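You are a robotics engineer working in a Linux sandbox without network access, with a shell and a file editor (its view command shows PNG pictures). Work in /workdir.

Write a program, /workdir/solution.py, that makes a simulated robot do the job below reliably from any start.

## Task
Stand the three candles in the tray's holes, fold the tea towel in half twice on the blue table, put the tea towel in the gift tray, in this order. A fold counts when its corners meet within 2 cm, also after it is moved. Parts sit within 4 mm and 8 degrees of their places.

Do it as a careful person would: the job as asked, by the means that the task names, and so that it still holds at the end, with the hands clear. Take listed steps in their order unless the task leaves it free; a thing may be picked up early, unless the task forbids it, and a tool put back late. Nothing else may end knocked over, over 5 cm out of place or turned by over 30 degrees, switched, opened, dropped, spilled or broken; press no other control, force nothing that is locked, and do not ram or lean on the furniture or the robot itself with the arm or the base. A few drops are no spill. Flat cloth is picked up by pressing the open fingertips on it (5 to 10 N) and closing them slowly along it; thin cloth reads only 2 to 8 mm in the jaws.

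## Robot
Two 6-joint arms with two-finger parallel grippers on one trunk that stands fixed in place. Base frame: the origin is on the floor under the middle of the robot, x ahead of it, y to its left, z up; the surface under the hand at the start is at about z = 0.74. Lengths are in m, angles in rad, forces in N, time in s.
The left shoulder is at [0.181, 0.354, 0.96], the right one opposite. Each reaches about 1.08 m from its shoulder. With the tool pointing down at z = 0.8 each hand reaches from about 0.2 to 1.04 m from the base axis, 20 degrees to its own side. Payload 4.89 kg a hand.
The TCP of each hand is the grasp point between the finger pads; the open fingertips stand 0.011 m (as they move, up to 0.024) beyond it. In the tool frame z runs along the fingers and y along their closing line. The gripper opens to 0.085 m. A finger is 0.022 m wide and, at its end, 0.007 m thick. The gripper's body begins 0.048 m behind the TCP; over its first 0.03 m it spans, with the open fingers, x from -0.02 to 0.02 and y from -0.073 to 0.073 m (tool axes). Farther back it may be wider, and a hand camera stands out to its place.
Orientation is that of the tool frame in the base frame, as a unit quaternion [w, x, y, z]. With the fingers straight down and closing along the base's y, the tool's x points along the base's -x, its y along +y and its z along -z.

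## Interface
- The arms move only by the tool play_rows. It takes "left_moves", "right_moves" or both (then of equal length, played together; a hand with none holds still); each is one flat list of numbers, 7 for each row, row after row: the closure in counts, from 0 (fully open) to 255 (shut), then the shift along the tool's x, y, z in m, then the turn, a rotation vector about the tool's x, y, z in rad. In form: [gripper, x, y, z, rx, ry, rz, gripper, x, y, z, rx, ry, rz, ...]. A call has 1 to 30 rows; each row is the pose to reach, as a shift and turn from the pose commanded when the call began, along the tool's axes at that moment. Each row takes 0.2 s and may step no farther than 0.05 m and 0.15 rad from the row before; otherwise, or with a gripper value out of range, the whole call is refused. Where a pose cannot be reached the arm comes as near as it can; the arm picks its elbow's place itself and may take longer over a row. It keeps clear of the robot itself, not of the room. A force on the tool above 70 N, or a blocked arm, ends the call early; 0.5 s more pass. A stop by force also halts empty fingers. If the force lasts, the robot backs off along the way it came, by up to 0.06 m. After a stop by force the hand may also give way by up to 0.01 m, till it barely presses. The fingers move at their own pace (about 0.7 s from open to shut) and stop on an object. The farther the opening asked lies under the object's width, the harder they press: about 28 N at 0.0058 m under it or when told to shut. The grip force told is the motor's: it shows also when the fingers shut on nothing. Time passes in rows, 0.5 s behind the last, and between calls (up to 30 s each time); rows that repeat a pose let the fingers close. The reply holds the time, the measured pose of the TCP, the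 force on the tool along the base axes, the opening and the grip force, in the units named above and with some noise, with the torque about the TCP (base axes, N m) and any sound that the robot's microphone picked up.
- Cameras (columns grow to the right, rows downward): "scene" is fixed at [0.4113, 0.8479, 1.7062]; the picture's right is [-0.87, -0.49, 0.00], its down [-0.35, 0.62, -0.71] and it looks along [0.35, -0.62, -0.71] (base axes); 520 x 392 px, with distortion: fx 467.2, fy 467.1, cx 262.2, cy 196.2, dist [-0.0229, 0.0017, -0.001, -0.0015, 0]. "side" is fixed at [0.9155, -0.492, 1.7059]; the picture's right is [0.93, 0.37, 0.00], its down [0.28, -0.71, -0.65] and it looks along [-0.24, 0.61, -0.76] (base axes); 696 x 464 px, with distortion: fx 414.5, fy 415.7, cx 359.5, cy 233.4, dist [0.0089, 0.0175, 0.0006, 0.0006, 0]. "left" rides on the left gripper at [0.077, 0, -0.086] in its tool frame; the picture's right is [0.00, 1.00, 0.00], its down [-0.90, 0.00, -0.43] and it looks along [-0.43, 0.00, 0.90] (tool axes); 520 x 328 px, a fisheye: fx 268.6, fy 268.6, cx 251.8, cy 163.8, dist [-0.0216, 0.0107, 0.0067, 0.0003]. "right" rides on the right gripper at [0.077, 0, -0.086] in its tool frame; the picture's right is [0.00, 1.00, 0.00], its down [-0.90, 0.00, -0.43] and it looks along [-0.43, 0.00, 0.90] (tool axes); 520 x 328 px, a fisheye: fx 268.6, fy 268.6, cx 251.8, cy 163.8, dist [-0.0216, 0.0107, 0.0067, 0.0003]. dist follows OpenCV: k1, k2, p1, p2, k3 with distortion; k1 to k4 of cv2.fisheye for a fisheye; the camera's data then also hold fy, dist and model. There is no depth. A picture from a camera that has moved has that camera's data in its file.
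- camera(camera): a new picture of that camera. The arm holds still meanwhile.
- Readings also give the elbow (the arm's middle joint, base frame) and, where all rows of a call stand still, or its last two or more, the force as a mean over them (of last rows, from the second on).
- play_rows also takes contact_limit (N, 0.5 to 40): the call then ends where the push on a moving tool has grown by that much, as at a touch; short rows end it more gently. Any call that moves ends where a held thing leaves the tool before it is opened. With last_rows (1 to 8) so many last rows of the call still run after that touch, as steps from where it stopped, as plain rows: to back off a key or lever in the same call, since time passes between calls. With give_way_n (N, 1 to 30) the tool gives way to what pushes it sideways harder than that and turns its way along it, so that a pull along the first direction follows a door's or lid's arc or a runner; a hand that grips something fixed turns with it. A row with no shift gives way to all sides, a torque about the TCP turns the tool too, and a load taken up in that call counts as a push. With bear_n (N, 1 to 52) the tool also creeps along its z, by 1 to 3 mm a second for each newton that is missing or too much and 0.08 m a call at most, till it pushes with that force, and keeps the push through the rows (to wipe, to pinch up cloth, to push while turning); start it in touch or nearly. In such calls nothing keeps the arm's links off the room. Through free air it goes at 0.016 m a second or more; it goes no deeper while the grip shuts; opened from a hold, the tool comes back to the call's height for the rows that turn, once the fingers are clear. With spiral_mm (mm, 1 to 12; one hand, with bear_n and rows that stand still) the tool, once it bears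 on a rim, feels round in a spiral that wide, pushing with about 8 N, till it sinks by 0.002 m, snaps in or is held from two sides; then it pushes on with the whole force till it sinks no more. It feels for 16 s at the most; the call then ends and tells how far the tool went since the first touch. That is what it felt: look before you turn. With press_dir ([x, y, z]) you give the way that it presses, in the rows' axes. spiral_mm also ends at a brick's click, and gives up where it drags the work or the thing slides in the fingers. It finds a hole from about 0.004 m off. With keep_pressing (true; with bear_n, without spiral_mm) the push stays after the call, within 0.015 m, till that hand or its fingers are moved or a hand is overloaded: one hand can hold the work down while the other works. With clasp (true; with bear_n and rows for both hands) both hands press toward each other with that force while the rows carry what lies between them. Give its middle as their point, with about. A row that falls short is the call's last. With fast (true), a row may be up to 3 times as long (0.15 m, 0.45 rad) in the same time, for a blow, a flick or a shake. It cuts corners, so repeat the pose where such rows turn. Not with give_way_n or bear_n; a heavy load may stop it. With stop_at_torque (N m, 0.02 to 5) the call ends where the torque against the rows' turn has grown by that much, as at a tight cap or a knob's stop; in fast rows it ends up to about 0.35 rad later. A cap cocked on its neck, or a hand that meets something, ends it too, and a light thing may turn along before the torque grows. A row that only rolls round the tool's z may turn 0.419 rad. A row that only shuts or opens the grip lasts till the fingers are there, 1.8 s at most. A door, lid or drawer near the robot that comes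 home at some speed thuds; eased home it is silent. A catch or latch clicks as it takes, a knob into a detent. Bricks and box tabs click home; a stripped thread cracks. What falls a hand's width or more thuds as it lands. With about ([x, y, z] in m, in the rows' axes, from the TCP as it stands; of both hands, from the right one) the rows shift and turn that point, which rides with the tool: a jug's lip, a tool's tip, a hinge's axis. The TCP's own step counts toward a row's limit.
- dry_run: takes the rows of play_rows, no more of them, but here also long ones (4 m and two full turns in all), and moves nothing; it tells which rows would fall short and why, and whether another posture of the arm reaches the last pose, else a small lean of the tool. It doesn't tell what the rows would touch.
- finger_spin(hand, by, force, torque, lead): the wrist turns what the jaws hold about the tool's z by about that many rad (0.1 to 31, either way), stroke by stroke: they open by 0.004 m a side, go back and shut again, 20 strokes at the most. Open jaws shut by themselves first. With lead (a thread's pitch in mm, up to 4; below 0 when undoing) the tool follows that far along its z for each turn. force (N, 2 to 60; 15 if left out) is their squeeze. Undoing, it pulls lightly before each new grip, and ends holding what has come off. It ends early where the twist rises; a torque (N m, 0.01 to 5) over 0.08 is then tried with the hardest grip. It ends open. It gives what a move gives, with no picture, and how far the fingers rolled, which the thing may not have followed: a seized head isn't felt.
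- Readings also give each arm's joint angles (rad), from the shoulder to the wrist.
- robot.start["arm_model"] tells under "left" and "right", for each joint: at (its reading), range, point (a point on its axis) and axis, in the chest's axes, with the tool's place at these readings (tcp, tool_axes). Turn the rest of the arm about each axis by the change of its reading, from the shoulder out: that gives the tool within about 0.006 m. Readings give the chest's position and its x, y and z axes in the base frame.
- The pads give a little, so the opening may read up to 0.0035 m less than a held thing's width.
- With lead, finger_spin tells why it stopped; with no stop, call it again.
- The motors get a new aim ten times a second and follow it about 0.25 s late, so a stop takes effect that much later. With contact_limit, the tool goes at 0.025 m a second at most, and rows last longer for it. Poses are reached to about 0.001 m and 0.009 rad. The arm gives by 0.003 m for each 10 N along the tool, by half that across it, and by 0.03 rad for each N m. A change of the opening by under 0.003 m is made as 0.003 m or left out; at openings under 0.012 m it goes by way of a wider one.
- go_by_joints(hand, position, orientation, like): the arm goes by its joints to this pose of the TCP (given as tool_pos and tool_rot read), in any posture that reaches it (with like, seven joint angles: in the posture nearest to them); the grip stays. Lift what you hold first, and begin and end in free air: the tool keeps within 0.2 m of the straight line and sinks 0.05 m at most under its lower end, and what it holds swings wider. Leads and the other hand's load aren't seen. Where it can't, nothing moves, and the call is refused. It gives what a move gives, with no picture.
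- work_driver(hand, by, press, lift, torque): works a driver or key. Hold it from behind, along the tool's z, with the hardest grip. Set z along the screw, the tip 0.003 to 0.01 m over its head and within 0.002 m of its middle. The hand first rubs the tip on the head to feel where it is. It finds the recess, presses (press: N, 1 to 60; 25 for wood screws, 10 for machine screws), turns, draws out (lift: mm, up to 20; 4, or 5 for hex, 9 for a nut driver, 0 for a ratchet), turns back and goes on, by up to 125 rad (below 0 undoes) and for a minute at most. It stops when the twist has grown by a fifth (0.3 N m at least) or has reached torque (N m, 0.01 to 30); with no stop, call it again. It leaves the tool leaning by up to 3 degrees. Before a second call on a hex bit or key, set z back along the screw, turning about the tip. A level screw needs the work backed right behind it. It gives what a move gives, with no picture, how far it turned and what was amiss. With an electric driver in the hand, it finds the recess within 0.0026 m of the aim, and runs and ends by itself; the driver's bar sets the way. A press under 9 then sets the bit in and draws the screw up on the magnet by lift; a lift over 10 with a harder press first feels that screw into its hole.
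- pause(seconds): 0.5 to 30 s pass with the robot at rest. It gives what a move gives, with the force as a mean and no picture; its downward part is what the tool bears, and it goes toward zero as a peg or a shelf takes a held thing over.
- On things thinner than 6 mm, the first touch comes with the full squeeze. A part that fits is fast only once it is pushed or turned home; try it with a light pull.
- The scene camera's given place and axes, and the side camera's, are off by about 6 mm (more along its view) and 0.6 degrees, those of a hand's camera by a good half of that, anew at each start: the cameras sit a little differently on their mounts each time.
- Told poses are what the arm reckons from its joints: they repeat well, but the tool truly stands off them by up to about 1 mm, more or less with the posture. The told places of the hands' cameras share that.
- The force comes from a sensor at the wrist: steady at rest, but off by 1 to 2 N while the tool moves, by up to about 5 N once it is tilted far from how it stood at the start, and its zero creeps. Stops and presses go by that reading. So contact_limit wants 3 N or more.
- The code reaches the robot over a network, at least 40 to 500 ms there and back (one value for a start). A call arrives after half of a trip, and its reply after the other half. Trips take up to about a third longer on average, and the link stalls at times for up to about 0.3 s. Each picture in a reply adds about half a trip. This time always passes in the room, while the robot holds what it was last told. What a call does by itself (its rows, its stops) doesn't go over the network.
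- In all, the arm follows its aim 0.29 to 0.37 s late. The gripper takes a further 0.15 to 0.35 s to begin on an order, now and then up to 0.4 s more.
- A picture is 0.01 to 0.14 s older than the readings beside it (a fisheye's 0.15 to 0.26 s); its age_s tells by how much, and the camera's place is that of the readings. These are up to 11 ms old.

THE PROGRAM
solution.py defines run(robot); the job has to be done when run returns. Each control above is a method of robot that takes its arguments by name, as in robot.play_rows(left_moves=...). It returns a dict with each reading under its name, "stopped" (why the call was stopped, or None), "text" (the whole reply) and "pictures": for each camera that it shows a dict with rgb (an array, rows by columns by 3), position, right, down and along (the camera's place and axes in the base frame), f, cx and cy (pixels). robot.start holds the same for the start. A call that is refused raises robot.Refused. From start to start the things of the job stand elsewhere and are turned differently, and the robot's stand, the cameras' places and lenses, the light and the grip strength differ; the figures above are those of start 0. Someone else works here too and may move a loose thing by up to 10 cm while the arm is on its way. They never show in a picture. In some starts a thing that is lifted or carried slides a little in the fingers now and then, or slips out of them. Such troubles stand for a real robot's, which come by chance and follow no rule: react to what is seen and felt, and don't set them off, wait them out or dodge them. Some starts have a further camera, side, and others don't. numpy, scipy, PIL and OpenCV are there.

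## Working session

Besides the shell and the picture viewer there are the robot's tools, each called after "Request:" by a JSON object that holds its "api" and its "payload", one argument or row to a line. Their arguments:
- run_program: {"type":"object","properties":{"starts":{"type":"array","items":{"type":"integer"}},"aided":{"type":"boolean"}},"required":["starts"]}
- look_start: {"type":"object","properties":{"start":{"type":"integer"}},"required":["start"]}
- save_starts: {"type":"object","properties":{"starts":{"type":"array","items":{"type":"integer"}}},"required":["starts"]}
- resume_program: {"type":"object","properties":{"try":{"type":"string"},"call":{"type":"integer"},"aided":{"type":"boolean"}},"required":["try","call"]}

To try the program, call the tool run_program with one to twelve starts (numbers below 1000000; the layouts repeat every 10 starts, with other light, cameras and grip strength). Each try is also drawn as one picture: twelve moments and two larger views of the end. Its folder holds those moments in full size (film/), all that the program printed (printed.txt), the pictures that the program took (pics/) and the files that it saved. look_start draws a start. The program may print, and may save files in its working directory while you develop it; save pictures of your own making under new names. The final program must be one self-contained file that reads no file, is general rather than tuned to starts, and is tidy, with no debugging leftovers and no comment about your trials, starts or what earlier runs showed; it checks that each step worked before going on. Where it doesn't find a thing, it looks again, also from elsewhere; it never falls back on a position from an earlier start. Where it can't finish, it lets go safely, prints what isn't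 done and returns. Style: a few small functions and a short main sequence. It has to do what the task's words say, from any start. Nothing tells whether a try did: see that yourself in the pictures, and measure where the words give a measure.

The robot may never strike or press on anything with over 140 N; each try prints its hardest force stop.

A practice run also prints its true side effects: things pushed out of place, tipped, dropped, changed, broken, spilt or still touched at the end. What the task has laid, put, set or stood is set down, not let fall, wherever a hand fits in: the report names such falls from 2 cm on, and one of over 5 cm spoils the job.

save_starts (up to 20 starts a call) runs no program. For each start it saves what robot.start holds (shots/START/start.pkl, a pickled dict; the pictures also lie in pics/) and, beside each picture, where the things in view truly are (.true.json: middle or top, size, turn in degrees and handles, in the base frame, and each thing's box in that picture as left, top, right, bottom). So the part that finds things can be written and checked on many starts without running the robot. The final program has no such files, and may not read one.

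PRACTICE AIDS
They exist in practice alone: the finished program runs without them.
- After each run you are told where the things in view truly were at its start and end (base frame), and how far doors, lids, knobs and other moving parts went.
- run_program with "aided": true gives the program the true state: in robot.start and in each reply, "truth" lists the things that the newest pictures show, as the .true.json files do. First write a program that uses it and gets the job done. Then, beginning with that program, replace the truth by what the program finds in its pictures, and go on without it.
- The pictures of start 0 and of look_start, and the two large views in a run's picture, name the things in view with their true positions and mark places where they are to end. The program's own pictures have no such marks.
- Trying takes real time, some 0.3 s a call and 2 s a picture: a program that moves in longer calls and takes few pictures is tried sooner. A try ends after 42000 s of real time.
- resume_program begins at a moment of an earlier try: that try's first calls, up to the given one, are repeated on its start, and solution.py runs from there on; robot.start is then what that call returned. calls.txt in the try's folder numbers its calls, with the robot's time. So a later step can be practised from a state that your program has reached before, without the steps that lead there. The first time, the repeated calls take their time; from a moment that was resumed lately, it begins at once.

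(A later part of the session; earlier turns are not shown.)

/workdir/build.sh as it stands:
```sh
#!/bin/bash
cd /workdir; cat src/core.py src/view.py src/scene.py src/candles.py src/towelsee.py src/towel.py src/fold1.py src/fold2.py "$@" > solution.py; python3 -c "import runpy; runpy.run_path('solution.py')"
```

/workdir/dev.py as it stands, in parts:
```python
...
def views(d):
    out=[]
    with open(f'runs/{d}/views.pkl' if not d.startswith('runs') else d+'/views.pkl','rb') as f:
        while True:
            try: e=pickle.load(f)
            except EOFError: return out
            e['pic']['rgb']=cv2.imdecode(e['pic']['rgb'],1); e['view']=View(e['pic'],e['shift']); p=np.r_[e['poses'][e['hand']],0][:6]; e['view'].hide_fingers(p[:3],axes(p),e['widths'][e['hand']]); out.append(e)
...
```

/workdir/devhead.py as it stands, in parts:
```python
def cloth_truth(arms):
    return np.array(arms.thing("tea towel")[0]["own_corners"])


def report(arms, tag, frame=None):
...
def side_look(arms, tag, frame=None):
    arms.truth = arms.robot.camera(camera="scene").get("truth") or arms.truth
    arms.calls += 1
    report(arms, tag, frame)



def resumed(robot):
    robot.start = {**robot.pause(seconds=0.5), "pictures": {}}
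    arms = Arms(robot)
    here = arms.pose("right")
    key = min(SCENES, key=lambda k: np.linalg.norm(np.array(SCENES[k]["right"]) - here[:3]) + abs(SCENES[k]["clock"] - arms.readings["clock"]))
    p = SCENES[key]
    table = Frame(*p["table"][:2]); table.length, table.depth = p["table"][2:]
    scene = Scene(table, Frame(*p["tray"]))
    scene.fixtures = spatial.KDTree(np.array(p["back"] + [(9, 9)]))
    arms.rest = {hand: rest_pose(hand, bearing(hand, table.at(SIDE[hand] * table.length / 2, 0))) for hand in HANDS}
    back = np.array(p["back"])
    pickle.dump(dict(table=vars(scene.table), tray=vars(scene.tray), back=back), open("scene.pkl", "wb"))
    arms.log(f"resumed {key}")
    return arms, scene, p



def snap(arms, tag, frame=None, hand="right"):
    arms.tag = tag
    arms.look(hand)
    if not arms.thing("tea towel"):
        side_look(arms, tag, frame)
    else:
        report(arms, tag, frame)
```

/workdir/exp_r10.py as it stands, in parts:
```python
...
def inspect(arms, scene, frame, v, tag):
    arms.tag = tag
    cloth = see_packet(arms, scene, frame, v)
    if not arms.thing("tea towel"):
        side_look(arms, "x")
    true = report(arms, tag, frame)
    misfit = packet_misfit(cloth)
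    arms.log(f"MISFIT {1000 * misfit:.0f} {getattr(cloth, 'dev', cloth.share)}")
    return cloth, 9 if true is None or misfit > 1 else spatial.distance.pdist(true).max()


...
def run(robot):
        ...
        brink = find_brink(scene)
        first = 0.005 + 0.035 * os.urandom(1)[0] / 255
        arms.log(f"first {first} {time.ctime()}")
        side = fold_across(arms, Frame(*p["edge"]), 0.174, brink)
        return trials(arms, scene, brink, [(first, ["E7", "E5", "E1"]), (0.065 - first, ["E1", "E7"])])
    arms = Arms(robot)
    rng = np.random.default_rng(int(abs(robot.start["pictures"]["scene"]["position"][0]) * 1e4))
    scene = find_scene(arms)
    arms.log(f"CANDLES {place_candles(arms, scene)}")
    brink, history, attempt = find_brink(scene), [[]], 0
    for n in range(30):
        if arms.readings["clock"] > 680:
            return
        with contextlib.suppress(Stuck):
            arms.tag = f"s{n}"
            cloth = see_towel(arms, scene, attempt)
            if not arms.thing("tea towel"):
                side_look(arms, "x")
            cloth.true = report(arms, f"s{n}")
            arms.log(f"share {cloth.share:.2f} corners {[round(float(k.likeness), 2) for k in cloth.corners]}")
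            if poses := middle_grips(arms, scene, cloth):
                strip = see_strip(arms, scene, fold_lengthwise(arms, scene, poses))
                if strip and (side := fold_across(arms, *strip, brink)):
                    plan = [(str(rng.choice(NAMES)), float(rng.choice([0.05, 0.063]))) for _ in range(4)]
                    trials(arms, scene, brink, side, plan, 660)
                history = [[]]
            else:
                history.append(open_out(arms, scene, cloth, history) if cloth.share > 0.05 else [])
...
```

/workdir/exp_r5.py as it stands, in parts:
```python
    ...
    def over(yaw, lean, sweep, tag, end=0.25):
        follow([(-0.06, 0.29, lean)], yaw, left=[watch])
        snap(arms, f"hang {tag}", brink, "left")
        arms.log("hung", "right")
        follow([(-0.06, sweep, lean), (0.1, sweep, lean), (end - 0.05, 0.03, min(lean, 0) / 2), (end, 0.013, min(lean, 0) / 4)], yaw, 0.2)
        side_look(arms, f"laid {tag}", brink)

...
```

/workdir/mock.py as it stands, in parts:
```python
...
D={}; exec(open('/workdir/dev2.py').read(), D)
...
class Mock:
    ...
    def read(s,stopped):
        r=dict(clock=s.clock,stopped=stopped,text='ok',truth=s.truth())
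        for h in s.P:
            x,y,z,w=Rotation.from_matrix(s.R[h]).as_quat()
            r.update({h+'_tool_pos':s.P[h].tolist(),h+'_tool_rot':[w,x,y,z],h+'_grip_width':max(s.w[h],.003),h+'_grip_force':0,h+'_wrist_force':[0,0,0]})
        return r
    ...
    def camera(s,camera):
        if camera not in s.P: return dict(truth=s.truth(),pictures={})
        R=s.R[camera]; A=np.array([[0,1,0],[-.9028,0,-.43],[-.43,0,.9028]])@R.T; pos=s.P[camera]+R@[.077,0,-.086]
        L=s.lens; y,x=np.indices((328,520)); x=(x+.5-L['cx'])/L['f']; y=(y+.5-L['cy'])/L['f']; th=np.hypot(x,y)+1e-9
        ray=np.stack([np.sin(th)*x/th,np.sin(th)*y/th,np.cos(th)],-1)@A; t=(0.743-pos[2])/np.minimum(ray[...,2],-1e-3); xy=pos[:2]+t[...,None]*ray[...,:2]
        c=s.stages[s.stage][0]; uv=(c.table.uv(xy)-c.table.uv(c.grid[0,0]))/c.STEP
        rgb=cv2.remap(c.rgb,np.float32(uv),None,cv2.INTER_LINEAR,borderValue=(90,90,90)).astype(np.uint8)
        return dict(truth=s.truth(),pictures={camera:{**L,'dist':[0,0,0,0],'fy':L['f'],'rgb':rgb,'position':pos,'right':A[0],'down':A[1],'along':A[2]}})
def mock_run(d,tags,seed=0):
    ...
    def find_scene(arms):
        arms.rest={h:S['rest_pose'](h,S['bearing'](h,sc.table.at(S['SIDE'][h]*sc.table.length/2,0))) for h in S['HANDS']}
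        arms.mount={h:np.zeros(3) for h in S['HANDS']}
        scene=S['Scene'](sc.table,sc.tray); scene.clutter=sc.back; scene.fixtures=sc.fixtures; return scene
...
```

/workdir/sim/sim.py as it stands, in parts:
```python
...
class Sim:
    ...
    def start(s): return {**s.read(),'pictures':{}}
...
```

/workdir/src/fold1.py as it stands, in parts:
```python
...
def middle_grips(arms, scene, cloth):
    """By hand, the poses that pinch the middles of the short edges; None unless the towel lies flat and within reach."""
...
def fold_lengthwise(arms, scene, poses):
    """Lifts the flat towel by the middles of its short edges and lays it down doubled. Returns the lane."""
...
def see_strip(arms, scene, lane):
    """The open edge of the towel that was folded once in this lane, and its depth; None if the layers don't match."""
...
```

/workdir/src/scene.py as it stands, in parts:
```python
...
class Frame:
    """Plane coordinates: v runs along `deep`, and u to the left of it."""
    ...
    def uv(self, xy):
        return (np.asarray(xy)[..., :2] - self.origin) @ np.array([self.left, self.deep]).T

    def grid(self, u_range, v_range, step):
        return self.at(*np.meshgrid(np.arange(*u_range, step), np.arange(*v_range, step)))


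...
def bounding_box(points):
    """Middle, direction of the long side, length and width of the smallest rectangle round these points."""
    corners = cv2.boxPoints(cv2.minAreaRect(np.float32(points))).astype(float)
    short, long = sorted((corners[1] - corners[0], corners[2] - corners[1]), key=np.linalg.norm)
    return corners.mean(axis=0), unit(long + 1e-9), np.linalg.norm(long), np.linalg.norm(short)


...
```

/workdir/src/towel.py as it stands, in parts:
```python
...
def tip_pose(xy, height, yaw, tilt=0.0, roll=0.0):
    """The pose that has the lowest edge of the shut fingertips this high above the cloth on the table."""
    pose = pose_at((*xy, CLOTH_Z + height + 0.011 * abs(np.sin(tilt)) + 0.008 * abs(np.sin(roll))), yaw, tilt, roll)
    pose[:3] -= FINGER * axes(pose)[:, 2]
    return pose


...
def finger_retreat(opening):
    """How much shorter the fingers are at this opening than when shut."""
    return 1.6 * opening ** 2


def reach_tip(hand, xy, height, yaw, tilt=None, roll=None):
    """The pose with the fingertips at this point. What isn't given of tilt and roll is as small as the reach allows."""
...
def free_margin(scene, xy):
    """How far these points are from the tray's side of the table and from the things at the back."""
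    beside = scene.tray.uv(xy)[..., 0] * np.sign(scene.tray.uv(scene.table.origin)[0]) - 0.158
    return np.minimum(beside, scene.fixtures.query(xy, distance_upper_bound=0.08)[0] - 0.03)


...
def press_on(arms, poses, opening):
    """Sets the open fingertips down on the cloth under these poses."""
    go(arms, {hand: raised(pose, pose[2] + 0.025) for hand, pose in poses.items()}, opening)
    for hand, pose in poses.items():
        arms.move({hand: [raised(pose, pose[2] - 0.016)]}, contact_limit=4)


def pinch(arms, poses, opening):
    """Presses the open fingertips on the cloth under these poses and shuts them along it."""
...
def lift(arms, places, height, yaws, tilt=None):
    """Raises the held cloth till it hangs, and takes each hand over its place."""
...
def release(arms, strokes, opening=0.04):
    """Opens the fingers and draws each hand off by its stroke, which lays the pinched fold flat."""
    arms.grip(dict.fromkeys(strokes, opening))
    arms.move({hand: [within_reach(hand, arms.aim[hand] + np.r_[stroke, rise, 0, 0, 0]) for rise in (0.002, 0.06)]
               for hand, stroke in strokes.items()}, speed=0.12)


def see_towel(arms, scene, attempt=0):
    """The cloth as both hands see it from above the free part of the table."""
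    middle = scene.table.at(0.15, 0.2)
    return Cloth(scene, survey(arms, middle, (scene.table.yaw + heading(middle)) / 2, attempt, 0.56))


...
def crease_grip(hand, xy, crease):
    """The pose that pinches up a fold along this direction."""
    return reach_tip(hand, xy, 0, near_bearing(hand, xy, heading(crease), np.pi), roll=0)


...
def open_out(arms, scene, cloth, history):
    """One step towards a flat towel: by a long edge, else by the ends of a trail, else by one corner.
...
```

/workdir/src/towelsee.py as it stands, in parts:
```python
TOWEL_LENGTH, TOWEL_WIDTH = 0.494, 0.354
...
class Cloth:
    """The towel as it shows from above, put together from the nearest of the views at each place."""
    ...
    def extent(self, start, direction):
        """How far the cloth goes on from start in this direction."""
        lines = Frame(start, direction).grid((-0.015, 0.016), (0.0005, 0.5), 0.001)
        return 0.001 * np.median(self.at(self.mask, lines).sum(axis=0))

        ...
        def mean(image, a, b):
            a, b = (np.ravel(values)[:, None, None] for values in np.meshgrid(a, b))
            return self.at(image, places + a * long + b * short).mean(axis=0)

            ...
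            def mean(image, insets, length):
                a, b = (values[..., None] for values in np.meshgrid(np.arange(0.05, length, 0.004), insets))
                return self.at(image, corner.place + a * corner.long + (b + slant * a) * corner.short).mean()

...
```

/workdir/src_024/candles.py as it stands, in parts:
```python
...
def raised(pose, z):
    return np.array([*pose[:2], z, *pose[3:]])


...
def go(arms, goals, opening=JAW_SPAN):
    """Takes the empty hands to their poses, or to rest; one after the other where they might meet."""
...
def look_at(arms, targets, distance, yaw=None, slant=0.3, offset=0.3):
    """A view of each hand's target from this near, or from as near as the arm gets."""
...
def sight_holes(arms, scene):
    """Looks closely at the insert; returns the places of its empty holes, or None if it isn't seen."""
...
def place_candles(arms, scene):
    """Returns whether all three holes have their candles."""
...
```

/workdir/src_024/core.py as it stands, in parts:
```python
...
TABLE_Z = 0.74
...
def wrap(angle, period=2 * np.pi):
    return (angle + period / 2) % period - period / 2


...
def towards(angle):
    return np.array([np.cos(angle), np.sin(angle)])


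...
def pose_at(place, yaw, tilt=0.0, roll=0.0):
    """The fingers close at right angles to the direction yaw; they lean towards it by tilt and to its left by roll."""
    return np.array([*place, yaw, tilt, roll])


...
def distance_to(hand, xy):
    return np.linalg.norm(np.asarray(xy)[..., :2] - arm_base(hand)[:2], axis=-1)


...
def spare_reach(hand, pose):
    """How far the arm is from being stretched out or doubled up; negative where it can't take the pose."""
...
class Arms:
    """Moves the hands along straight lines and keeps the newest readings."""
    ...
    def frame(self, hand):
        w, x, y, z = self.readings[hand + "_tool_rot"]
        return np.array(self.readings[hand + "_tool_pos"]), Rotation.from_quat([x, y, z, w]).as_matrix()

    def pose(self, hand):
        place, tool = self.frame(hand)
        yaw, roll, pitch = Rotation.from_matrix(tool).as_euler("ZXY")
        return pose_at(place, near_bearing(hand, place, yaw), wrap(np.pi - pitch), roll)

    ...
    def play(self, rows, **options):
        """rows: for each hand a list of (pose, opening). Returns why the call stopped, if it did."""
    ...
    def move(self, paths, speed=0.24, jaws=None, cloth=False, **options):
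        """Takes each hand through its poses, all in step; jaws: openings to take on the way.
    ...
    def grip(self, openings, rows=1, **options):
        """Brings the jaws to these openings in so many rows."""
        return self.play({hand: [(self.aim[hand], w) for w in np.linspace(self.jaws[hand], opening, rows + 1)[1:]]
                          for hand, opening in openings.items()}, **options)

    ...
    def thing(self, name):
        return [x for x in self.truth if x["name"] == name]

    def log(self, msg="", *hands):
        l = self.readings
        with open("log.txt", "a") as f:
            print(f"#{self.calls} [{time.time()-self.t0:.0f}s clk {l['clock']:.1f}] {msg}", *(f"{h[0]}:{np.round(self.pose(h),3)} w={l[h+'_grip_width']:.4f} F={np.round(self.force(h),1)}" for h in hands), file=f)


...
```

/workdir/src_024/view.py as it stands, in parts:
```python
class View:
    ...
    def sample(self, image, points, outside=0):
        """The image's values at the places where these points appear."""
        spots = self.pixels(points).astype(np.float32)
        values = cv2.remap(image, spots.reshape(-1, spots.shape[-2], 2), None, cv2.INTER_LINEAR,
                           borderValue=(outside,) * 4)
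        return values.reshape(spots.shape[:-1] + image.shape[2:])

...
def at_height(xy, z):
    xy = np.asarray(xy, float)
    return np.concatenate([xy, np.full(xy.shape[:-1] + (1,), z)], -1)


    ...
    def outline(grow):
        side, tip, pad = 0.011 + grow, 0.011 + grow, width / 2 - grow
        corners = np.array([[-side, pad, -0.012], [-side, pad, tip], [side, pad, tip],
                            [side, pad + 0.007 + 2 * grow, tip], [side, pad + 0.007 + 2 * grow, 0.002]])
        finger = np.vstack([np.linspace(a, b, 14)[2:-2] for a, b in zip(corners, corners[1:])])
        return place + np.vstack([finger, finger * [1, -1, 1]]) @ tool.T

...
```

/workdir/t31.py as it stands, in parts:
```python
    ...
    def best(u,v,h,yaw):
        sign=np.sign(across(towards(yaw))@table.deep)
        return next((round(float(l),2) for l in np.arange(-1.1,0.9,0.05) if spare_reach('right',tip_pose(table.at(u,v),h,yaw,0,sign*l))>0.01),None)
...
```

View /workdir/pics/m.png

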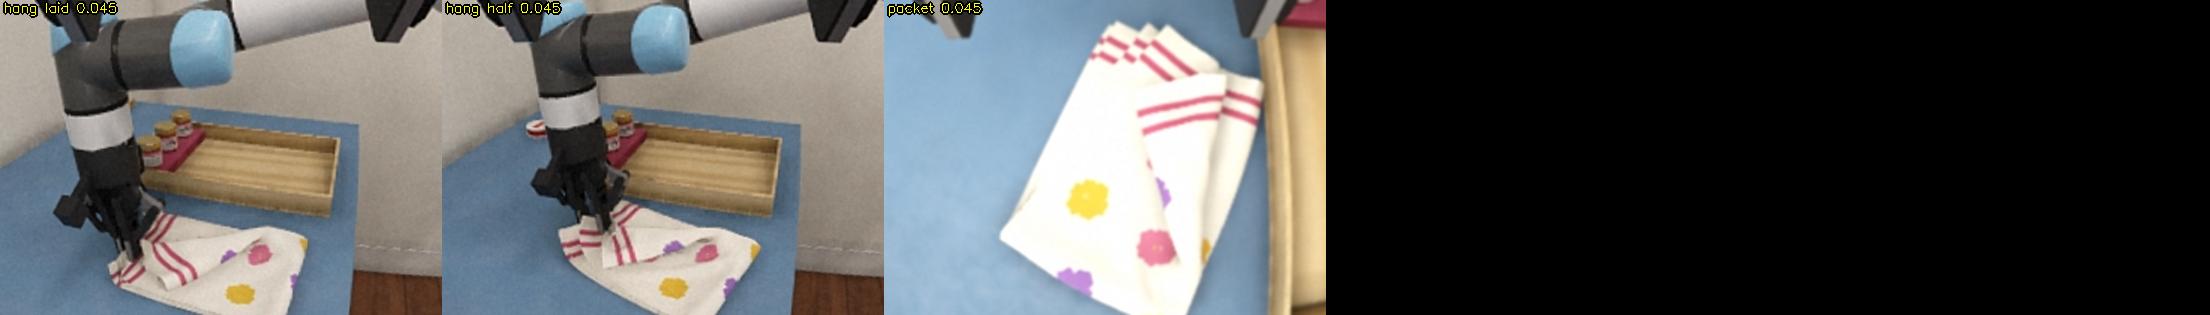

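```bash
cd /workdir; cp exp.py exp_r11.py; cp -r src src_029; cat > src/fold2.py <<'E'


PACKET_LENGTH, PACKET_WIDTH = TOWEL_LENGTH / 2, TOWEL_WIDTH / 2
SETBACK = 0.005  # the upper half is folded this much short: it creeps forward when the packet is turned over
OVERHANG = 0.032  # how far the packet juts out beyond the brink to be taken

# Ways of the right hand's fingertips: v, height and lean towards v; in the brink's frame, the last two in the tray's.
FOLD_WAY = [(0.05, 0.28, -0.6), (-0.06, 0.29, -1.1), (-0.06, 0.028, -1.1), (0.02, 0.028, -1.1), (0.1, 0.028, -1.1),
            (0.205, 0.028, -0.55), (0.255, 0.008, -0.3)]
TAKE_WAY = [(-0.06, 0.13, 0.4), (-0.07, -0.001, 0.9), (-0.004, -0.001, 0.9)]
UP_WAY = [(0, 0.03, 0.9), (0.08, 0.2, 0.9), (0.08, 0.31, 0.7), (-0.04, 0.31, 0.5)]
DOWN_WAY = [(-0.41, 0.31, 0.5), (-0.41, 0.225, 0.5), (-0.3, 0.19, 0.3), (-0.2, 0.11, 0.1), (-0.12, 0.04, 0), (-0.095, 0.017, -0.1)]
OFF_WAY = [(-0.085, 0.03, -0.05), (-0.085, 0.1, 0)]


def leaning(frame, u, v, height, lean):
    """The right hand's shut fingertips at this place, closing along v and pointing along it as the arm allows."""
    leans = sorted(np.arange(-22, 23) / 20, key=lambda other: abs(other - lean))
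    poses = [tip_pose(frame.at(u, v), height, frame.yaw - np.pi / 2, 0, other) for other in leans]
    return next((pose for pose in poses if spare_reach("right", pose) > 0.01), poses[0])


def follow(arms, frame, way, u=0.0, speed=0.15):
    arms.move({"right": [leaning(frame, u, *point) for point in way]}, speed, cloth=True)


def find_brink(scene):
    """A frame on the table's near edge, at the free place where the right hand leans best."""
    def cost(brink):
        poses = [(leaning(brink, 0, v, height, lean), lean) for v, height, lean in FOLD_WAY + TAKE_WAY]
        return sum(abs(pose[5] - lean) + 3 * (spare_reach("right", pose) < 0.01) for pose, lean in poses)

    brinks = [Frame(scene.table.at(u, 0.01), scene.table.deep) for u in np.arange(-0.4, 0.41, 0.025)]
    return min(brinks, key=lambda brink: cost(brink) + 0.1 * distance_to("right", brink.origin)
               - 100 * min(free_margin(scene, brink.grid((-0.1, 0.11), (0, 0.31), 0.1)).min(), 0))


def raise_ridge(arms, pose):
    """Pinches the first crease under this pose and lets go: a ridge of both layers stays standing."""
    pinch(arms, {"right": pose}, 0.055)
    arms.move({"right": [raised(pose, pose[2] + 0.008)] * 2}, cloth=True)
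    arms.grip({"right": 0.04})
    arms.move({"right": [raised(pose, pose[2] + 0.045)]})


def clasp(arms, pose, opening=0.04):
    """Shuts the fingers on a ridge that stands under this pose, without touching the cloth beside it."""
    def at(width):
        return raised(pose, pose[2] - finger_retreat(width))

    arms.move({"right": [raised(pose, arms.aim["right"][2]), at(opening)]}, jaws={"right": opening})
    arms.play({"right": [(at(share * opening), max(share - 0.3, 0) * opening) for share in (1, 0.65, 0.3, 0, 0)]})
    arms.log(f"clasped {opening}", "right")  # dev


def fold_across(arms, edge, depth, brink):
    """Lifts the strip by a ridge across its middle and draws it over the brink, which lays it down doubled.
    Returns on which side its corners then lie (1: left, -1: right), or None if the fingers missed the ridge."""
    side = np.sign(towards(crease_grip("right", edge.at(0, depth), edge.deep)[3]) @ edge.deep)
    raise_ridge(arms, crease_grip("right", edge.at(-side * SETBACK / 2, depth - 0.018), edge.deep))
    clasp(arms, reach_tip("right", edge.at(-side * SETBACK / 2, depth / 2 + 0.003), 0.006, arms.aim["right"][3], roll=0))
    snap(arms, "clasp", edge)  # dev
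    if arms.width("right") < 0.0015:
        release(arms, {"right": (0, 0)})
        return None
    lift(arms, {"right": brink.at(0, 0.06)}, 0.28, {"right": brink.yaw - np.pi / 2})
    follow(arms, brink, FOLD_WAY, speed=0.2)
    release(arms, {"right": 0.004 * brink.deep}, 0.03)
    return side


def see_packet(arms, scene, frame, v):
    """The towel as it shows from straight above this place."""
    return Cloth(scene, look_at(arms, {"right": at_height(frame.at(0, v), TABLE_Z)}, 0.36, frame.yaw, 0.0, 0.2))


def packet_tail(cloth, ahead):
    """A frame at the middle of the twice folded towel's end, v into the cloth and roughly along `ahead`."""
    middle, along, _, _ = bounding_box(cloth.points)
    box = Frame(middle, along * np.sign(along @ ahead))
    return Frame(box.at(0, -cloth.extent(middle, -box.deep)), box.deep)


def packet_misfit(cloth):
    """Roughly how far the layers of the twice folded towel are out of line, from the size of its outline."""
    if not 0.2 < cloth.share < 0.34:
        return np.inf
    _, _, length, width = bounding_box(cloth.points)
    cloth.dev = f"box {1000 * length:.0f} x {1000 * width:.0f} fill {len(cloth.points) * cloth.STEP ** 2 / length / width:.3f}"  # dev
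    return 2 * np.hypot(max(length - PACKET_LENGTH - 0.004, 0), max(width - PACKET_WIDTH - 0.002, 0))


def true_brink(view, brink):
    """This frame, moved to just inside of where the table's edge shows in a view from above."""
    blue = view.sample(view.blue(), at_height(brink.grid((-0.12, 0.13), (-0.0215, 0), 0.001), TABLE_Z)) > 0.5
    return Frame(brink.at(0, 0.0115 - 0.001 * np.median(blue.sum(axis=0))), brink.deep)


def slide_to_brink(arms, tail, brink):
    """Draws the packet along the table with the open fingertips till its open end juts out over the edge."""
    yaw = brink.yaw - np.pi / 2
    press_on(arms, {"right": tip_pose(tail.at(0, 0.135), 0.004 - finger_retreat(0.08), yaw + wrap(tail.yaw - brink.yaw))}, 0.08)
    end = pose_at((*brink.at(0, 0.135 - OVERHANG), arms.aim["right"][2]), yaw)
    arms.move({"right": [np.r_[arms.aim["right"][:3], end[3:]], end, end]}, 0.1)
    arms.move({"right": [raised(end, end[2] + 0.07)]})


def take_packet(arms, brink, u):
    """Shuts the fingers on the jutting end. Returns whether just the four layers are between them."""
    go(arms, {"right": leaning(brink, u, *TAKE_WAY[0])})
    follow(arms, brink, TAKE_WAY[1:], u, 0.2)
    arms.grip({"right": 0}, 5)
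    arms.log(f"TAKEN {u:.3f}", "right")  # dev
    return 0.003 < arms.width("right") < 0.005


def lay_in_tray(arms, tray, brink, u):
    """Lifts the held packet and draws it over the tray's near rim, so that it lies down turned over."""
    follow(arms, brink, UP_WAY, u)
    follow(arms, tray, DOWN_WAY, u)
    arms.log("laid", "right")  # dev
    side_look(arms, "held", tray)  # dev
    arms.grip({"right": 0.022})
    follow(arms, tray, OFF_WAY, u, 0.1)
E
cat > exp.py <<'E'


def inspect(arms, scene, frame, v, tag, corner):
    arms.tag = tag
    cloth = see_packet(arms, scene, frame, v)
    if not arms.thing("tea towel"):
        side_look(arms, "x")
    true = report(arms, tag, frame)
    misfit = packet_misfit(cloth)
    arms.log(f"MISFIT {1000 * misfit:.0f} {getattr(cloth, 'dev', cloth.share)}")
    apart = 9 if true is None or misfit > 1 else spatial.distance.pdist(true).max()
    if apart < 0.05:
        arms.tag = "close " + tag
        look_at(arms, {"right": at_height(frame.at(*corner), TABLE_Z)}, 0.2, frame.yaw, 0.0, 0.25)
    return cloth, apart


def pack(arms, scene, brink, side, offset):
    cloth, apart = inspect(arms, scene, brink, 0.1, "packet", (0.04 * side, 0.04))
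    if apart > 0.032:
        return
    tail, edge = packet_tail(cloth, brink.deep), true_brink(cloth.views[0], brink)
    arms.log(f"!VARIANT {offset} side {side} {np.sign(tail.uv(cloth_truth(arms))[:, 0].mean())} brink {1000 * brink.uv(edge.origin)[1]:.0f} {edge.origin} leans {[round(leaning(scene.tray, 0, *p)[5], 2) for p in DOWN_WAY]}")
    slide_to_brink(arms, tail, edge)
    side_look(arms, "slid", edge)
    arms.tag = "holes"
    sight_holes(arms, scene)
    take_packet(arms, edge, side * offset)
    if arms.width("right") < 0.001:
        arms.grip({"right": 0.06})
        follow(arms, edge, TAKE_WAY[1::-1])
        return
    lay_in_tray(arms, scene.tray, edge, side * offset)
    inspect(arms, scene, scene.tray, -0.2, "tray", (0.04 * side, -0.1))
    arms.log(f"TRAY {[x.get('middle', x.get('top')) for x in arms.thing('gift tray')]} {scene.tray.origin}")


def run(robot):
    arms = Arms(robot)
    rng = np.random.default_rng(int(abs(robot.start["pictures"]["scene"]["position"][0]) * 1e4))
    scene = find_scene(arms)
    arms.log(f"CANDLES {place_candles(arms, scene)}")
    brink, history, attempt = find_brink(scene), [[]], 0
    for n in range(30):
        with contextlib.suppress(Stuck):
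            arms.tag = f"s{n}"
            if arms.readings["clock"] > 700:
                return
            cloth = see_towel(arms, scene, attempt)
            if not arms.thing("tea towel"):
                side_look(arms, "x")
            cloth.true = report(arms, f"s{n}")
            arms.log(f"share {cloth.share:.2f} corners {[round(float(k.likeness), 2) for k in cloth.corners]}")
            if poses := middle_grips(arms, scene, cloth):
                strip = see_strip(arms, scene, fold_lengthwise(arms, scene, poses))
                if strip and (side := fold_across(arms, *strip, brink)):
                    pack(arms, scene, brink, side, float(rng.choice([0.004, 0.016])))
                history = [[]]
            elif arms.readings["clock"] > 660:
                return
            else:
                history.append(open_out(arms, scene, cloth, history) if cloth.share > 0.05 else [])
                attempt += not history[-1]
E
./build.sh devhead.py exp.py; cat mock.py; cat t38.py
```

```text
"""Kinematic mock: checks rows, reach and code paths. Pictures are rendered from top views."""
import runpy, sys, os, pickle, copy
import numpy as np, cv2
from scipy.spatial.transform import Rotation
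D={}; exec(open('/workdir/dev2.py').read(), D)
class Refused(Exception): pass
class Mock:
    Refused=Refused
    def __init__(s, S, stages):
        s.S=S; s.stages=stages; s.stage=0
        st=pickle.load(open('/workdir/shots/0/start.pkl','rb')); s.lens={k:v for k,v in st['pictures']['left'].items() if k not in('rgb',)}
        s.P={h:np.array(st[h+'_tool_pos'],float) for h in S['HANDS']}; s.R={h:np.diag([-1.,1,-1]) for h in S['HANDS']}; s.w={h:.085 for h in S['HANDS']}
        s.clock=0; s.gap=9; s.start={**st,**s.read(None)}; s.held=False; s.bad=0
    def truth(s):
        return [dict(name='tea towel',own_corners=s.stages[s.stage][1].tolist(),lies_open=.5,top_z=.75,centre=[0,0,0])]
    def read(s,stopped):
        r=dict(clock=s.clock,stopped=stopped,text='ok',truth=s.truth())
        for h in s.P:
            x,y,z,w=Rotation.from_matrix(s.R[h]).as_quat()
            r.update({h+'_tool_pos':s.P[h].tolist(),h+'_tool_rot':[w,x,y,z],h+'_grip_width':max(s.w[h],.003),h+'_grip_force':0,h+'_wrist_force':[0,0,0]})
        return r
    def play_rows(s,left_moves=None,right_moves=None,**o):
        rows={h:np.reshape(m,(-1,7)) for h,m in (('left',left_moves),('right',right_moves)) if m is not None}
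        assert len({len(r) for r in rows.values()})==1
        P0,R0=dict(s.P),dict(s.R); stopped=None
        for h,r in rows.items():
            assert 1<=len(r)<=30 and r[:,0].min()>=0 and r[:,0].max()<=255,(len(r),r[:,0])
            assert np.linalg.norm(np.diff(np.vstack([[0,0,0],r[:,1:4]]),axis=0),axis=1).max()<=0.0501*(3 if o.get('fast') else 1)
            q=Rotation.from_rotvec(np.vstack([[0,0,0],r[:,4:]])); assert (q[:-1].inv()*q[1:]).magnitude().max()<=0.1501*(3 if o.get('fast') else 1),(q[:-1].inv()*q[1:]).magnitude()
        for i in range(len(r)):
            for h,r in rows.items():
                s.P[h]=P0[h]+R0[h]@r[i,1:4]; s.R[h]=R0[h]@Rotation.from_rotvec(r[i,4:]).as_matrix(); s.w[h]=.085*(1-r[i,0]/255)
                yaw,roll,pitch=Rotation.from_matrix(s.R[h]).as_euler('ZXY'); pose=np.r_[s.P[h],yaw,s.S['wrap'](np.pi-pitch),roll]
                if s.S['spare_reach'](h,pose)<-0.003: s.bad+=1; print('REACH',h,np.round(pose,2),round(s.S['spare_reach'](h,pose),3))
                tip=s.P[h][2]+s.R[h][2,2]*(0.0245-1.6*s.w[h]**2)
                if tip<0.741 and o.get('contact_limit'): s.P[h][2]+=0.741-tip; stopped='touch'
                elif tip<0.729: print('DEEP',h,np.round(pose,3))
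                if s.w[h]<0.001 and s.P[h][2]>0.9: s.held=True
            s.gap=min(s.gap,s.S['arm_gap'](s.P)); s.clock+=.2
            if len(rows)==2 and o.get('contact_limit') and np.linalg.norm(s.P['left']-s.P['right'])>0.45: stopped='touch'
            if stopped: break
        if s.held and min(s.w.values())>0.01: s.held=False; s.stage=min(s.stage+1,len(s.stages)-1)
        s.clock+=.8
        return s.read(stopped)
    def pause(s,seconds): return s.read(None)
    def camera(s,camera):
        if camera not in s.P: return dict(truth=s.truth(),pictures={})
        R=s.R[camera]; A=np.array([[0,1,0],[-.9028,0,-.43],[-.43,0,.9028]])@R.T; pos=s.P[camera]+R@[.077,0,-.086]
        L=s.lens; y,x=np.indices((328,520)); x=(x+.5-L['cx'])/L['f']; y=(y+.5-L['cy'])/L['f']; th=np.hypot(x,y)+1e-9
        ray=np.stack([np.sin(th)*x/th,np.sin(th)*y/th,np.cos(th)],-1)@A; t=(0.743-pos[2])/np.minimum(ray[...,2],-1e-3); xy=pos[:2]+t[...,None]*ray[...,:2]
        c=s.stages[s.stage][0]; uv=(c.table.uv(xy)-c.table.uv(c.grid[0,0]))/c.STEP
        rgb=cv2.remap(c.rgb,np.float32(uv),None,cv2.INTER_LINEAR,borderValue=(90,90,90)).astype(np.uint8)
        return dict(truth=s.truth(),pictures={camera:{**L,'dist':[0,0,0,0],'fy':L['f'],'rgb':rgb,'position':pos,'right':A[0],'down':A[1],'along':A[2]}})
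def mock_run(d,tags,seed=0):
    os.chdir('/workdir'); S={}; exec(open('solution.py').read(),S)
    M={t:(c,tc) for t,c,tc,sc in D['maps'](d)}; sc=D['load_scene'](d)
    os.makedirs('/tmp/mock',exist_ok=True); os.chdir('/tmp/mock')
    for f in os.listdir('.'): os.remove(f)
    robot=Mock(S,[M[t] for t in tags]); robot.start['pictures']['scene']['position']=[0.4+seed*1e-4+1e-6,0,0]
    def find_scene(arms):
        arms.rest={h:S['rest_pose'](h,S['bearing'](h,sc.table.at(S['SIDE'][h]*sc.table.length/2,0))) for h in S['HANDS']}
        arms.mount={h:np.zeros(3) for h in S['HANDS']}
        scene=S['Scene'](sc.table,sc.tray); scene.clutter=sc.back; scene.fixtures=sc.fixtures; return scene
    if os.environ.get('FLAT'): S['flat_edge']=lambda c:c.long_edge()
    S['find_scene']=find_scene; S['place_candles']=lambda *a:True; S['sight_holes']=lambda *a:[]
    S['run'](robot); print('clock',round(robot.clock),'gap',round(float(robot.gap),2),'bad',robot.bad)
if __name__=='__main__':
    for seed in sys.argv[3:] or [0]: mock_run(sys.argv[1],sys.argv[2].split(','),int(seed))
exec(open('dev2.py').read())
for f in ('towel','fold1','fold2'): exec(open(f'src/{f}.py').read())
E2=[(-0.11,0.31,0.9),(-0.055,0.25,0.9),(-0.10,0.215,0.9),(-0.16,0.165,0.9),(-0.26,0.06,0.7),(-0.287,0.02,0.45),(-0.305,0.1,0.3)]
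E3=[(-0.14,0.31,0),(-0.05,0.26,0),(-0.08,0.215,0),(-0.135,0.185,0),(-0.195,0.13,0.1),(-0.26,0.055,0.3),(-0.287,0.02,0.45)]
E1=[(-0.41,0.31,0.5),(-0.41,0.225,0.5),(-0.3,0.19,0.3),(-0.2,0.11,0.1),(-0.12,0.04,0),(-0.095,0.017,-0.1)]
PE=[(0,0.03,0.9),(0.08,0.16,0.4),(0.12,0.26,0),(0.0,0.3,-0.6)]
import time
for k in (100,101,103,104,108):
    sc=load_scene(f'017_start{k}'); t0=time.time(); b=find_brink(sc); print(round(time.time()-t0,2))
    f=lambda fr,w,u=0:' '.join(f"{p[5]:.2f}"+('!' if spare_reach('right',p)<=0.01 else '') for p in (leaning(fr,u,*x[:3]) for x in w))
    print(k,'u',np.round(sc.table.uv(b.origin)[0],2),'F',f(b,FOLD_WAY),'|T',f(b,TAKE_WAY,.055),'/',f(b,TAKE_WAY,-.055),'|P',f(b,PE),'\n    E1',f(sc.tray,E1,.03),'|E2',f(sc.tray,E2,.04),'|E3',f(sc.tray,E3,.04))
    l=find_lane(sc,0.172,0.494,{h:SIDE[h]*0.228 for h in HANDS},[("right",0,-0.07)],sc.table.yaw); e=Frame(l.at(0,-0.18),l.deep)
    p=crease_grip('right',e.at(0,0.156),e.deep); print('    fold1',l.info,'ridge tilt',round(p[4],2),'off',np.round(np.linalg.norm(fingertips(p)-e.at(0,0.156)),3),'| spread',spread_lane(sc,0.325,0.468).info)
```

```bash
cd /workdir; cat > mock4.py <<'E'
import sys, os, re, numpy as np
sys.path.insert(0,'/workdir')
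import mock
from mock import D, Mock
def direct(d):
    os.chdir('/workdir'); S={}; exec(open('solution.py').read(),S)
    M=[(c,tc) for t,c,tc,sc in D['maps'](d,'s0$')]; sc=D['load_scene'](d)
    os.makedirs('/tmp/mock',exist_ok=True); os.chdir('/tmp/mock')
    robot=Mock(S,M); arms=S['Arms'](robot)
    arms.rest={h:S['rest_pose'](h,S['bearing'](h,sc.table.at(S['SIDE'][h]*sc.table.length/2,0))) for h in S['HANDS']}
    arms.mount={h:np.zeros(3) for h in S['HANDS']}
    scene=S['Scene'](sc.table,sc.tray); scene.fixtures=sc.fixtures; F=S['Frame']
    l=S['find_lane'](scene,0.172,0.494,{h:S['SIDE'][h]*0.228 for h in S['HANDS']},[("right",0,-0.07)],sc.table.yaw); e=F(l.at(0,-0.18),l.deep)
    b=S['find_brink'](scene); side=S['fold_across'](arms,e,0.174,b)
    S['see_packet'](arms,scene,b,0.1); S['look_at'](arms,{"right":S['at_height'](b.at(0.04,0.04),0.74)},0.2,b.yaw,0,0.25)
    S['slide_to_brink'](arms,F(b.at(0,0.025),b.deep),b)
    S['look_at'](arms, {"right": S['at_height'](scene.tray.origin, 0.765)}, 0.26, scene.tray.yaw, 0.2, 0.25)
    S['take_packet'](arms,b,0.016); S['lay_in_tray'](arms,scene.tray,b,0.016); S['see_packet'](arms,scene,scene.tray,-0.2)
    S['look_at'](arms,{"right":S['at_height'](scene.tray.at(0.04,-0.1),0.74)},0.2,b.yaw,0,0.25)
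    f=lambda fr,w:' '.join(f"{S['leaning'](fr,0,*x)[5]:.2f}" for x in w)
    print(d,side,'bad',robot.bad,'gap',round(float(robot.gap),2),'| F',f(b,S['FOLD_WAY']),'| T',f(b,S['TAKE_WAY']),'| U',f(b,S['UP_WAY']),'| D',f(scene.tray,S['DOWN_WAY']))
for d in sys.argv[2:]:
    if sys.argv[1]=='d': direct(d)
    else:
        os.chdir('/workdir'); tags=[t for t,c,tc,sc in D['maps'](d) if re.match(r's\d+$|strip',t)]
        print(d,len(tags),end=' '); mock.mock_run(d,tags); os.system("grep -c STRIP /tmp/mock/log.txt; grep chosen /tmp/mock/log.txt | head -8 | sed 's/.*chosen//' | tr '\\n' '|'; echo")
E
python3 mock4.py d 017_start10{0,1,2,3,4,6,7,8}; time python3 mock4.py s 017_start10{0,1,4,7} 2>&1 | cut -c1-260
```

```text
017_start100 1.0 bad 0 gap 0.46 | F -0.20 -0.55 -0.90 -0.60 -0.30 0.05 0.25 | T 0.40 0.90 0.90 | U 0.90 0.90 0.70 0.50 | D 0.50 0.50 0.30 0.10 0.00 -0.10
REACH right [ 0.34 -0.42  1.08 -2.36  0.    0.28] -0.013
REACH right [ 0.32 -0.44  1.08 -2.36  0.    0.2 ] -0.023
REACH right [ 0.3  -0.46  1.08 -2.36  0.    0.13] -0.028
REACH right [ 0.28 -0.48  1.08 -2.36  0.    0.05] -0.027
REACH right [ 0.27 -0.5   1.08 -2.35  0.   -0.02] -0.022
REACH right [ 0.25 -0.52  1.08 -2.35  0.   -0.1 ] -0.012
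017_start101 1.0 bad 6 gap 0.47 | F -0.60 -1.10 -1.10 -1.10 -1.10 -0.55 -0.30 | T 0.40 0.90 0.90 | U 0.90 0.90 0.70 0.50 | D -0.25 -0.25 0.20 0.10 0.00 -0.10
017_start102 1.0 bad 0 gap 0.53 | F -0.60 -1.10 -1.10 -1.10 -0.75 -0.40 -0.20 | T 0.40 0.90 0.90 | U 0.90 0.90 0.70 0.50 | D 0.50 0.50 0.30 0.10 0.00 -0.10
017_start103 1.0 bad 0 gap 0.46 | F -0.50 -1.00 -1.10 -0.90 -0.60 -0.25 -0.05 | T 0.40 0.90 0.90 | U 0.90 0.90 0.70 0.50 | D 0.50 0.50 0.30 0.10 0.00 -0.10
017_start104 1.0 bad 0 gap 0.58 | F -0.30 -0.75 -1.05 -0.70 -0.40 -0.05 0.15 | T 0.40 0.90 0.90 | U 0.90 0.90 0.70 0.50 | D 0.50 0.50 0.30 0.10 0.00 -0.05
017_start106 1.0 bad 0 gap 0.55 | F -0.60 -1.10 -1.10 -1.10 -0.90 -0.50 -0.30 | T 0.40 0.90 0.90 | U 0.90 0.90 0.70 0.50 | D 0.50 0.50 0.30 0.10 0.00 -0.10
017_start107 1.0 bad 0 gap 0.57 | F -0.60 -1.10 -1.10 -1.00 -0.65 -0.30 -0.10 | T 0.40 0.90 0.90 | U 0.90 0.90 0.70 0.50 | D 0.50 0.50 0.30 0.10 0.00 -0.10
017_start108 1.0 bad 0 gap 0.5 | F -0.35 -0.75 -1.05 -0.75 -0.45 -0.05 0.10 | T 0.40 0.90 0.90 | U 0.90 0.90 0.70 0.50 | D 0.50 0.50 0.30 0.10 0.00 -0.10
0
 l0:0.42/13| l2:0.71/49| EL3:1.00/3 r2:0.44/35| EL0:0.96/4 R1:0.26/48| EL3:0.88/4 R2:0.52/71| EL0:0.86/3 R1:0.50/51| EL3:0.73/2 r2:0.25/28| l0:0.94/4|
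0
 l3:0.77/9| El3:0.43/78 R1:0.70/49| El3:0.51/11 R2:0.79/5| EL0:0.95/23 R1:0.32/59| EL3:0.36/77 R2:0.81/5| El3:0.91/27 r1:0.39/67| l0:0.96/6| El3:0.36/37 R1:0.79/94|
1
 l0:0.55/15| l0:0.45/10 r2:0.50/6| EL3:0.91/4 r2:0.90/73| EL0:0.78/3 r1:0.83/3| r1:0.35/444| r1:0.35/444| r1:0.35/444| r1:0.35/444|
0
 l0:0.80/145| l0:0.75/7| EL3:0.79/4 r2:0.37/81| l3:0.45/54| l3:0.55/5 r1:0.53/84| EL0:0.99/2 r1:0.38/34| EL3:0.92/4 R2:0.96/1| EL0:0.78/4 R1:0.89/2|
017_start100 13 clock 666 gap 0.3 bad 0
017_start101 11 clock 671 gap 0.19 bad 0
017_start104 6 clock 664 gap 0.25 bad 0
017_start107 11 clock 672 gap 0.24 bad 0
real	2m34.630s
user	2m25.205s
sys	0m5.078s
```

```bash
cd /workdir; python3 - <<'E'
s=open('src/fold2.py').read()
s=s.replace("(0.08, 0.31, 0.7), (-0.04, 0.31, 0.5)]","(0.08, 0.31, 0.7)]")
s=s.replace("DOWN_WAY = [(-0.41, 0.31, 0.5), (-0.41, 0.225, 0.5), (-0.3, 0.19, 0.3), (-0.2, 0.11, 0.1), (-0.12, 0.04, 0), (-0.095, 0.017, -0.1)]",
"DOWN_WAY = [(-0.3, 0.31, 0.5), (-0.41, 0.31, 0.5), (-0.41, 0.225, 0.5), (-0.3, 0.19, 0.3), (-0.2, 0.11, 0.1), (-0.12, 0.04, 0),\n            (-0.095, 0.017, -0.1)]")
open('src/fold2.py','w').write(s)
E
./build.sh devhead.py exp.py; python3 mock4.py d 017_start10{0,1,6}; python3 - <<'E'
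# the pack step of exp.py, on a real packet picture
import sys,os; sys.path.insert(0,'/workdir')
import numpy as np, mock
from mock import D, Mock
os.chdir('/workdir'); S={}; exec(open('solution.py').read(),S)
sc=D['load_scene']('029_start76'); e=[e for e in D['views']('029_start76') if e['tag']=='packet fold'][0]
c=D['Cloth'](sc,[e['view']]); tc=np.array([x for x in e['truth'] if x['name']=='tea towel'][0]['own_corners'])
os.chdir('/tmp/mock'); robot=Mock(S,[(c,tc)]); arms=S['Arms'](robot); arms.mount={h:np.zeros(3) for h in S['HANDS']}
scene=S['Scene'](sc.table,sc.tray); scene.fixtures=sc.fixtures; S['sight_holes']=lambda *a:[]
S['pack'](arms,scene,S['find_brink'](scene),1.0,0.016); os.system('tail -9 log.txt | cut -c1-200')
E
```

```text
017_start100 1.0 bad 0 gap 0.46 | F -0.20 -0.55 -0.90 -0.60 -0.30 0.05 0.25 | T 0.40 0.90 0.90 | U 0.90 0.90 0.70 | D 0.50 0.50 0.50 0.30 0.10 0.00 -0.10
REACH right [ 0.36 -0.56  1.08 -2.36  0.    0.4 ] -0.007
REACH right [ 0.34 -0.58  1.08 -2.35  0.    0.35] -0.008
REACH right [ 0.32 -0.6   1.08 -2.35  0.    0.3 ] -0.005
017_start101 1.0 bad 3 gap 0.47 | F -0.60 -1.10 -1.10 -1.10 -1.10 -0.55 -0.30 | T 0.40 0.90 0.90 | U 0.90 0.90 0.70 | D 0.20 -0.25 -0.25 0.20 0.10 0.00 -0.10
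017_start106 1.0 bad 0 gap 0.55 | F -0.60 -1.10 -1.10 -1.10 -0.90 -0.50 -0.30 | T 0.40 0.90 0.90 | U 0.90 0.90 0.70 | D 0.50 0.50 0.50 0.30 0.10 0.00 -0.10
#2 [1s clk 2.2] MISFIT 13 box 255 x 184 fill 0.968
#4 [1s clk 3.8] !VARIANT 0.016 side 1.0 1.0 brink 11 [ 0.6015 -0.1975] leans [np.float64(0.5), np.float64(0.5), np.float64(0.5), np.float64(0.3), np.float64(0.1), np.float64(0.0), np.float64(-0.1)]
#9 [1s clk 11.4] == slid: [[78, 19, 0], [84, 28, 7], [80, 17, 6], [79, 20, 2]] open 0.5 top 0.75 pairs [2, 5, 7, 11, 12, 13]
#12 [1s clk 17.2] TAKEN 0.016 r:[ 0.578 -0.181  0.761 -1.571  0.     0.9  ] w=0.0030 F=[0 0 0]
#15 [1s clk 28.4] laid r:[ 0.862 -0.448  0.783 -1.571  0.    -0.1  ] w=0.0030 F=[0 0 0]
#16 [1s clk 28.4] == held: [[345, -335, 0], [351, -326, 7], [347, -337, 6], [346, -334, 2]] open 0.5 top 0.75 pairs [2, 5, 7, 11, 12, 13]
#20 [1s clk 34.4] == tray: [[345, -335, 0], [351, -326, 7], [347, -337, 6], [346, -334, 2]] open 0.5 top 0.75 pairs [2, 5, 7, 11, 12, 13]
#20 [1s clk 34.4] MISFIT 13 box 255 x 184 fill 0.970
#22 [1s clk 36.2] TRAY [] [ 0.955 -0.464]
```

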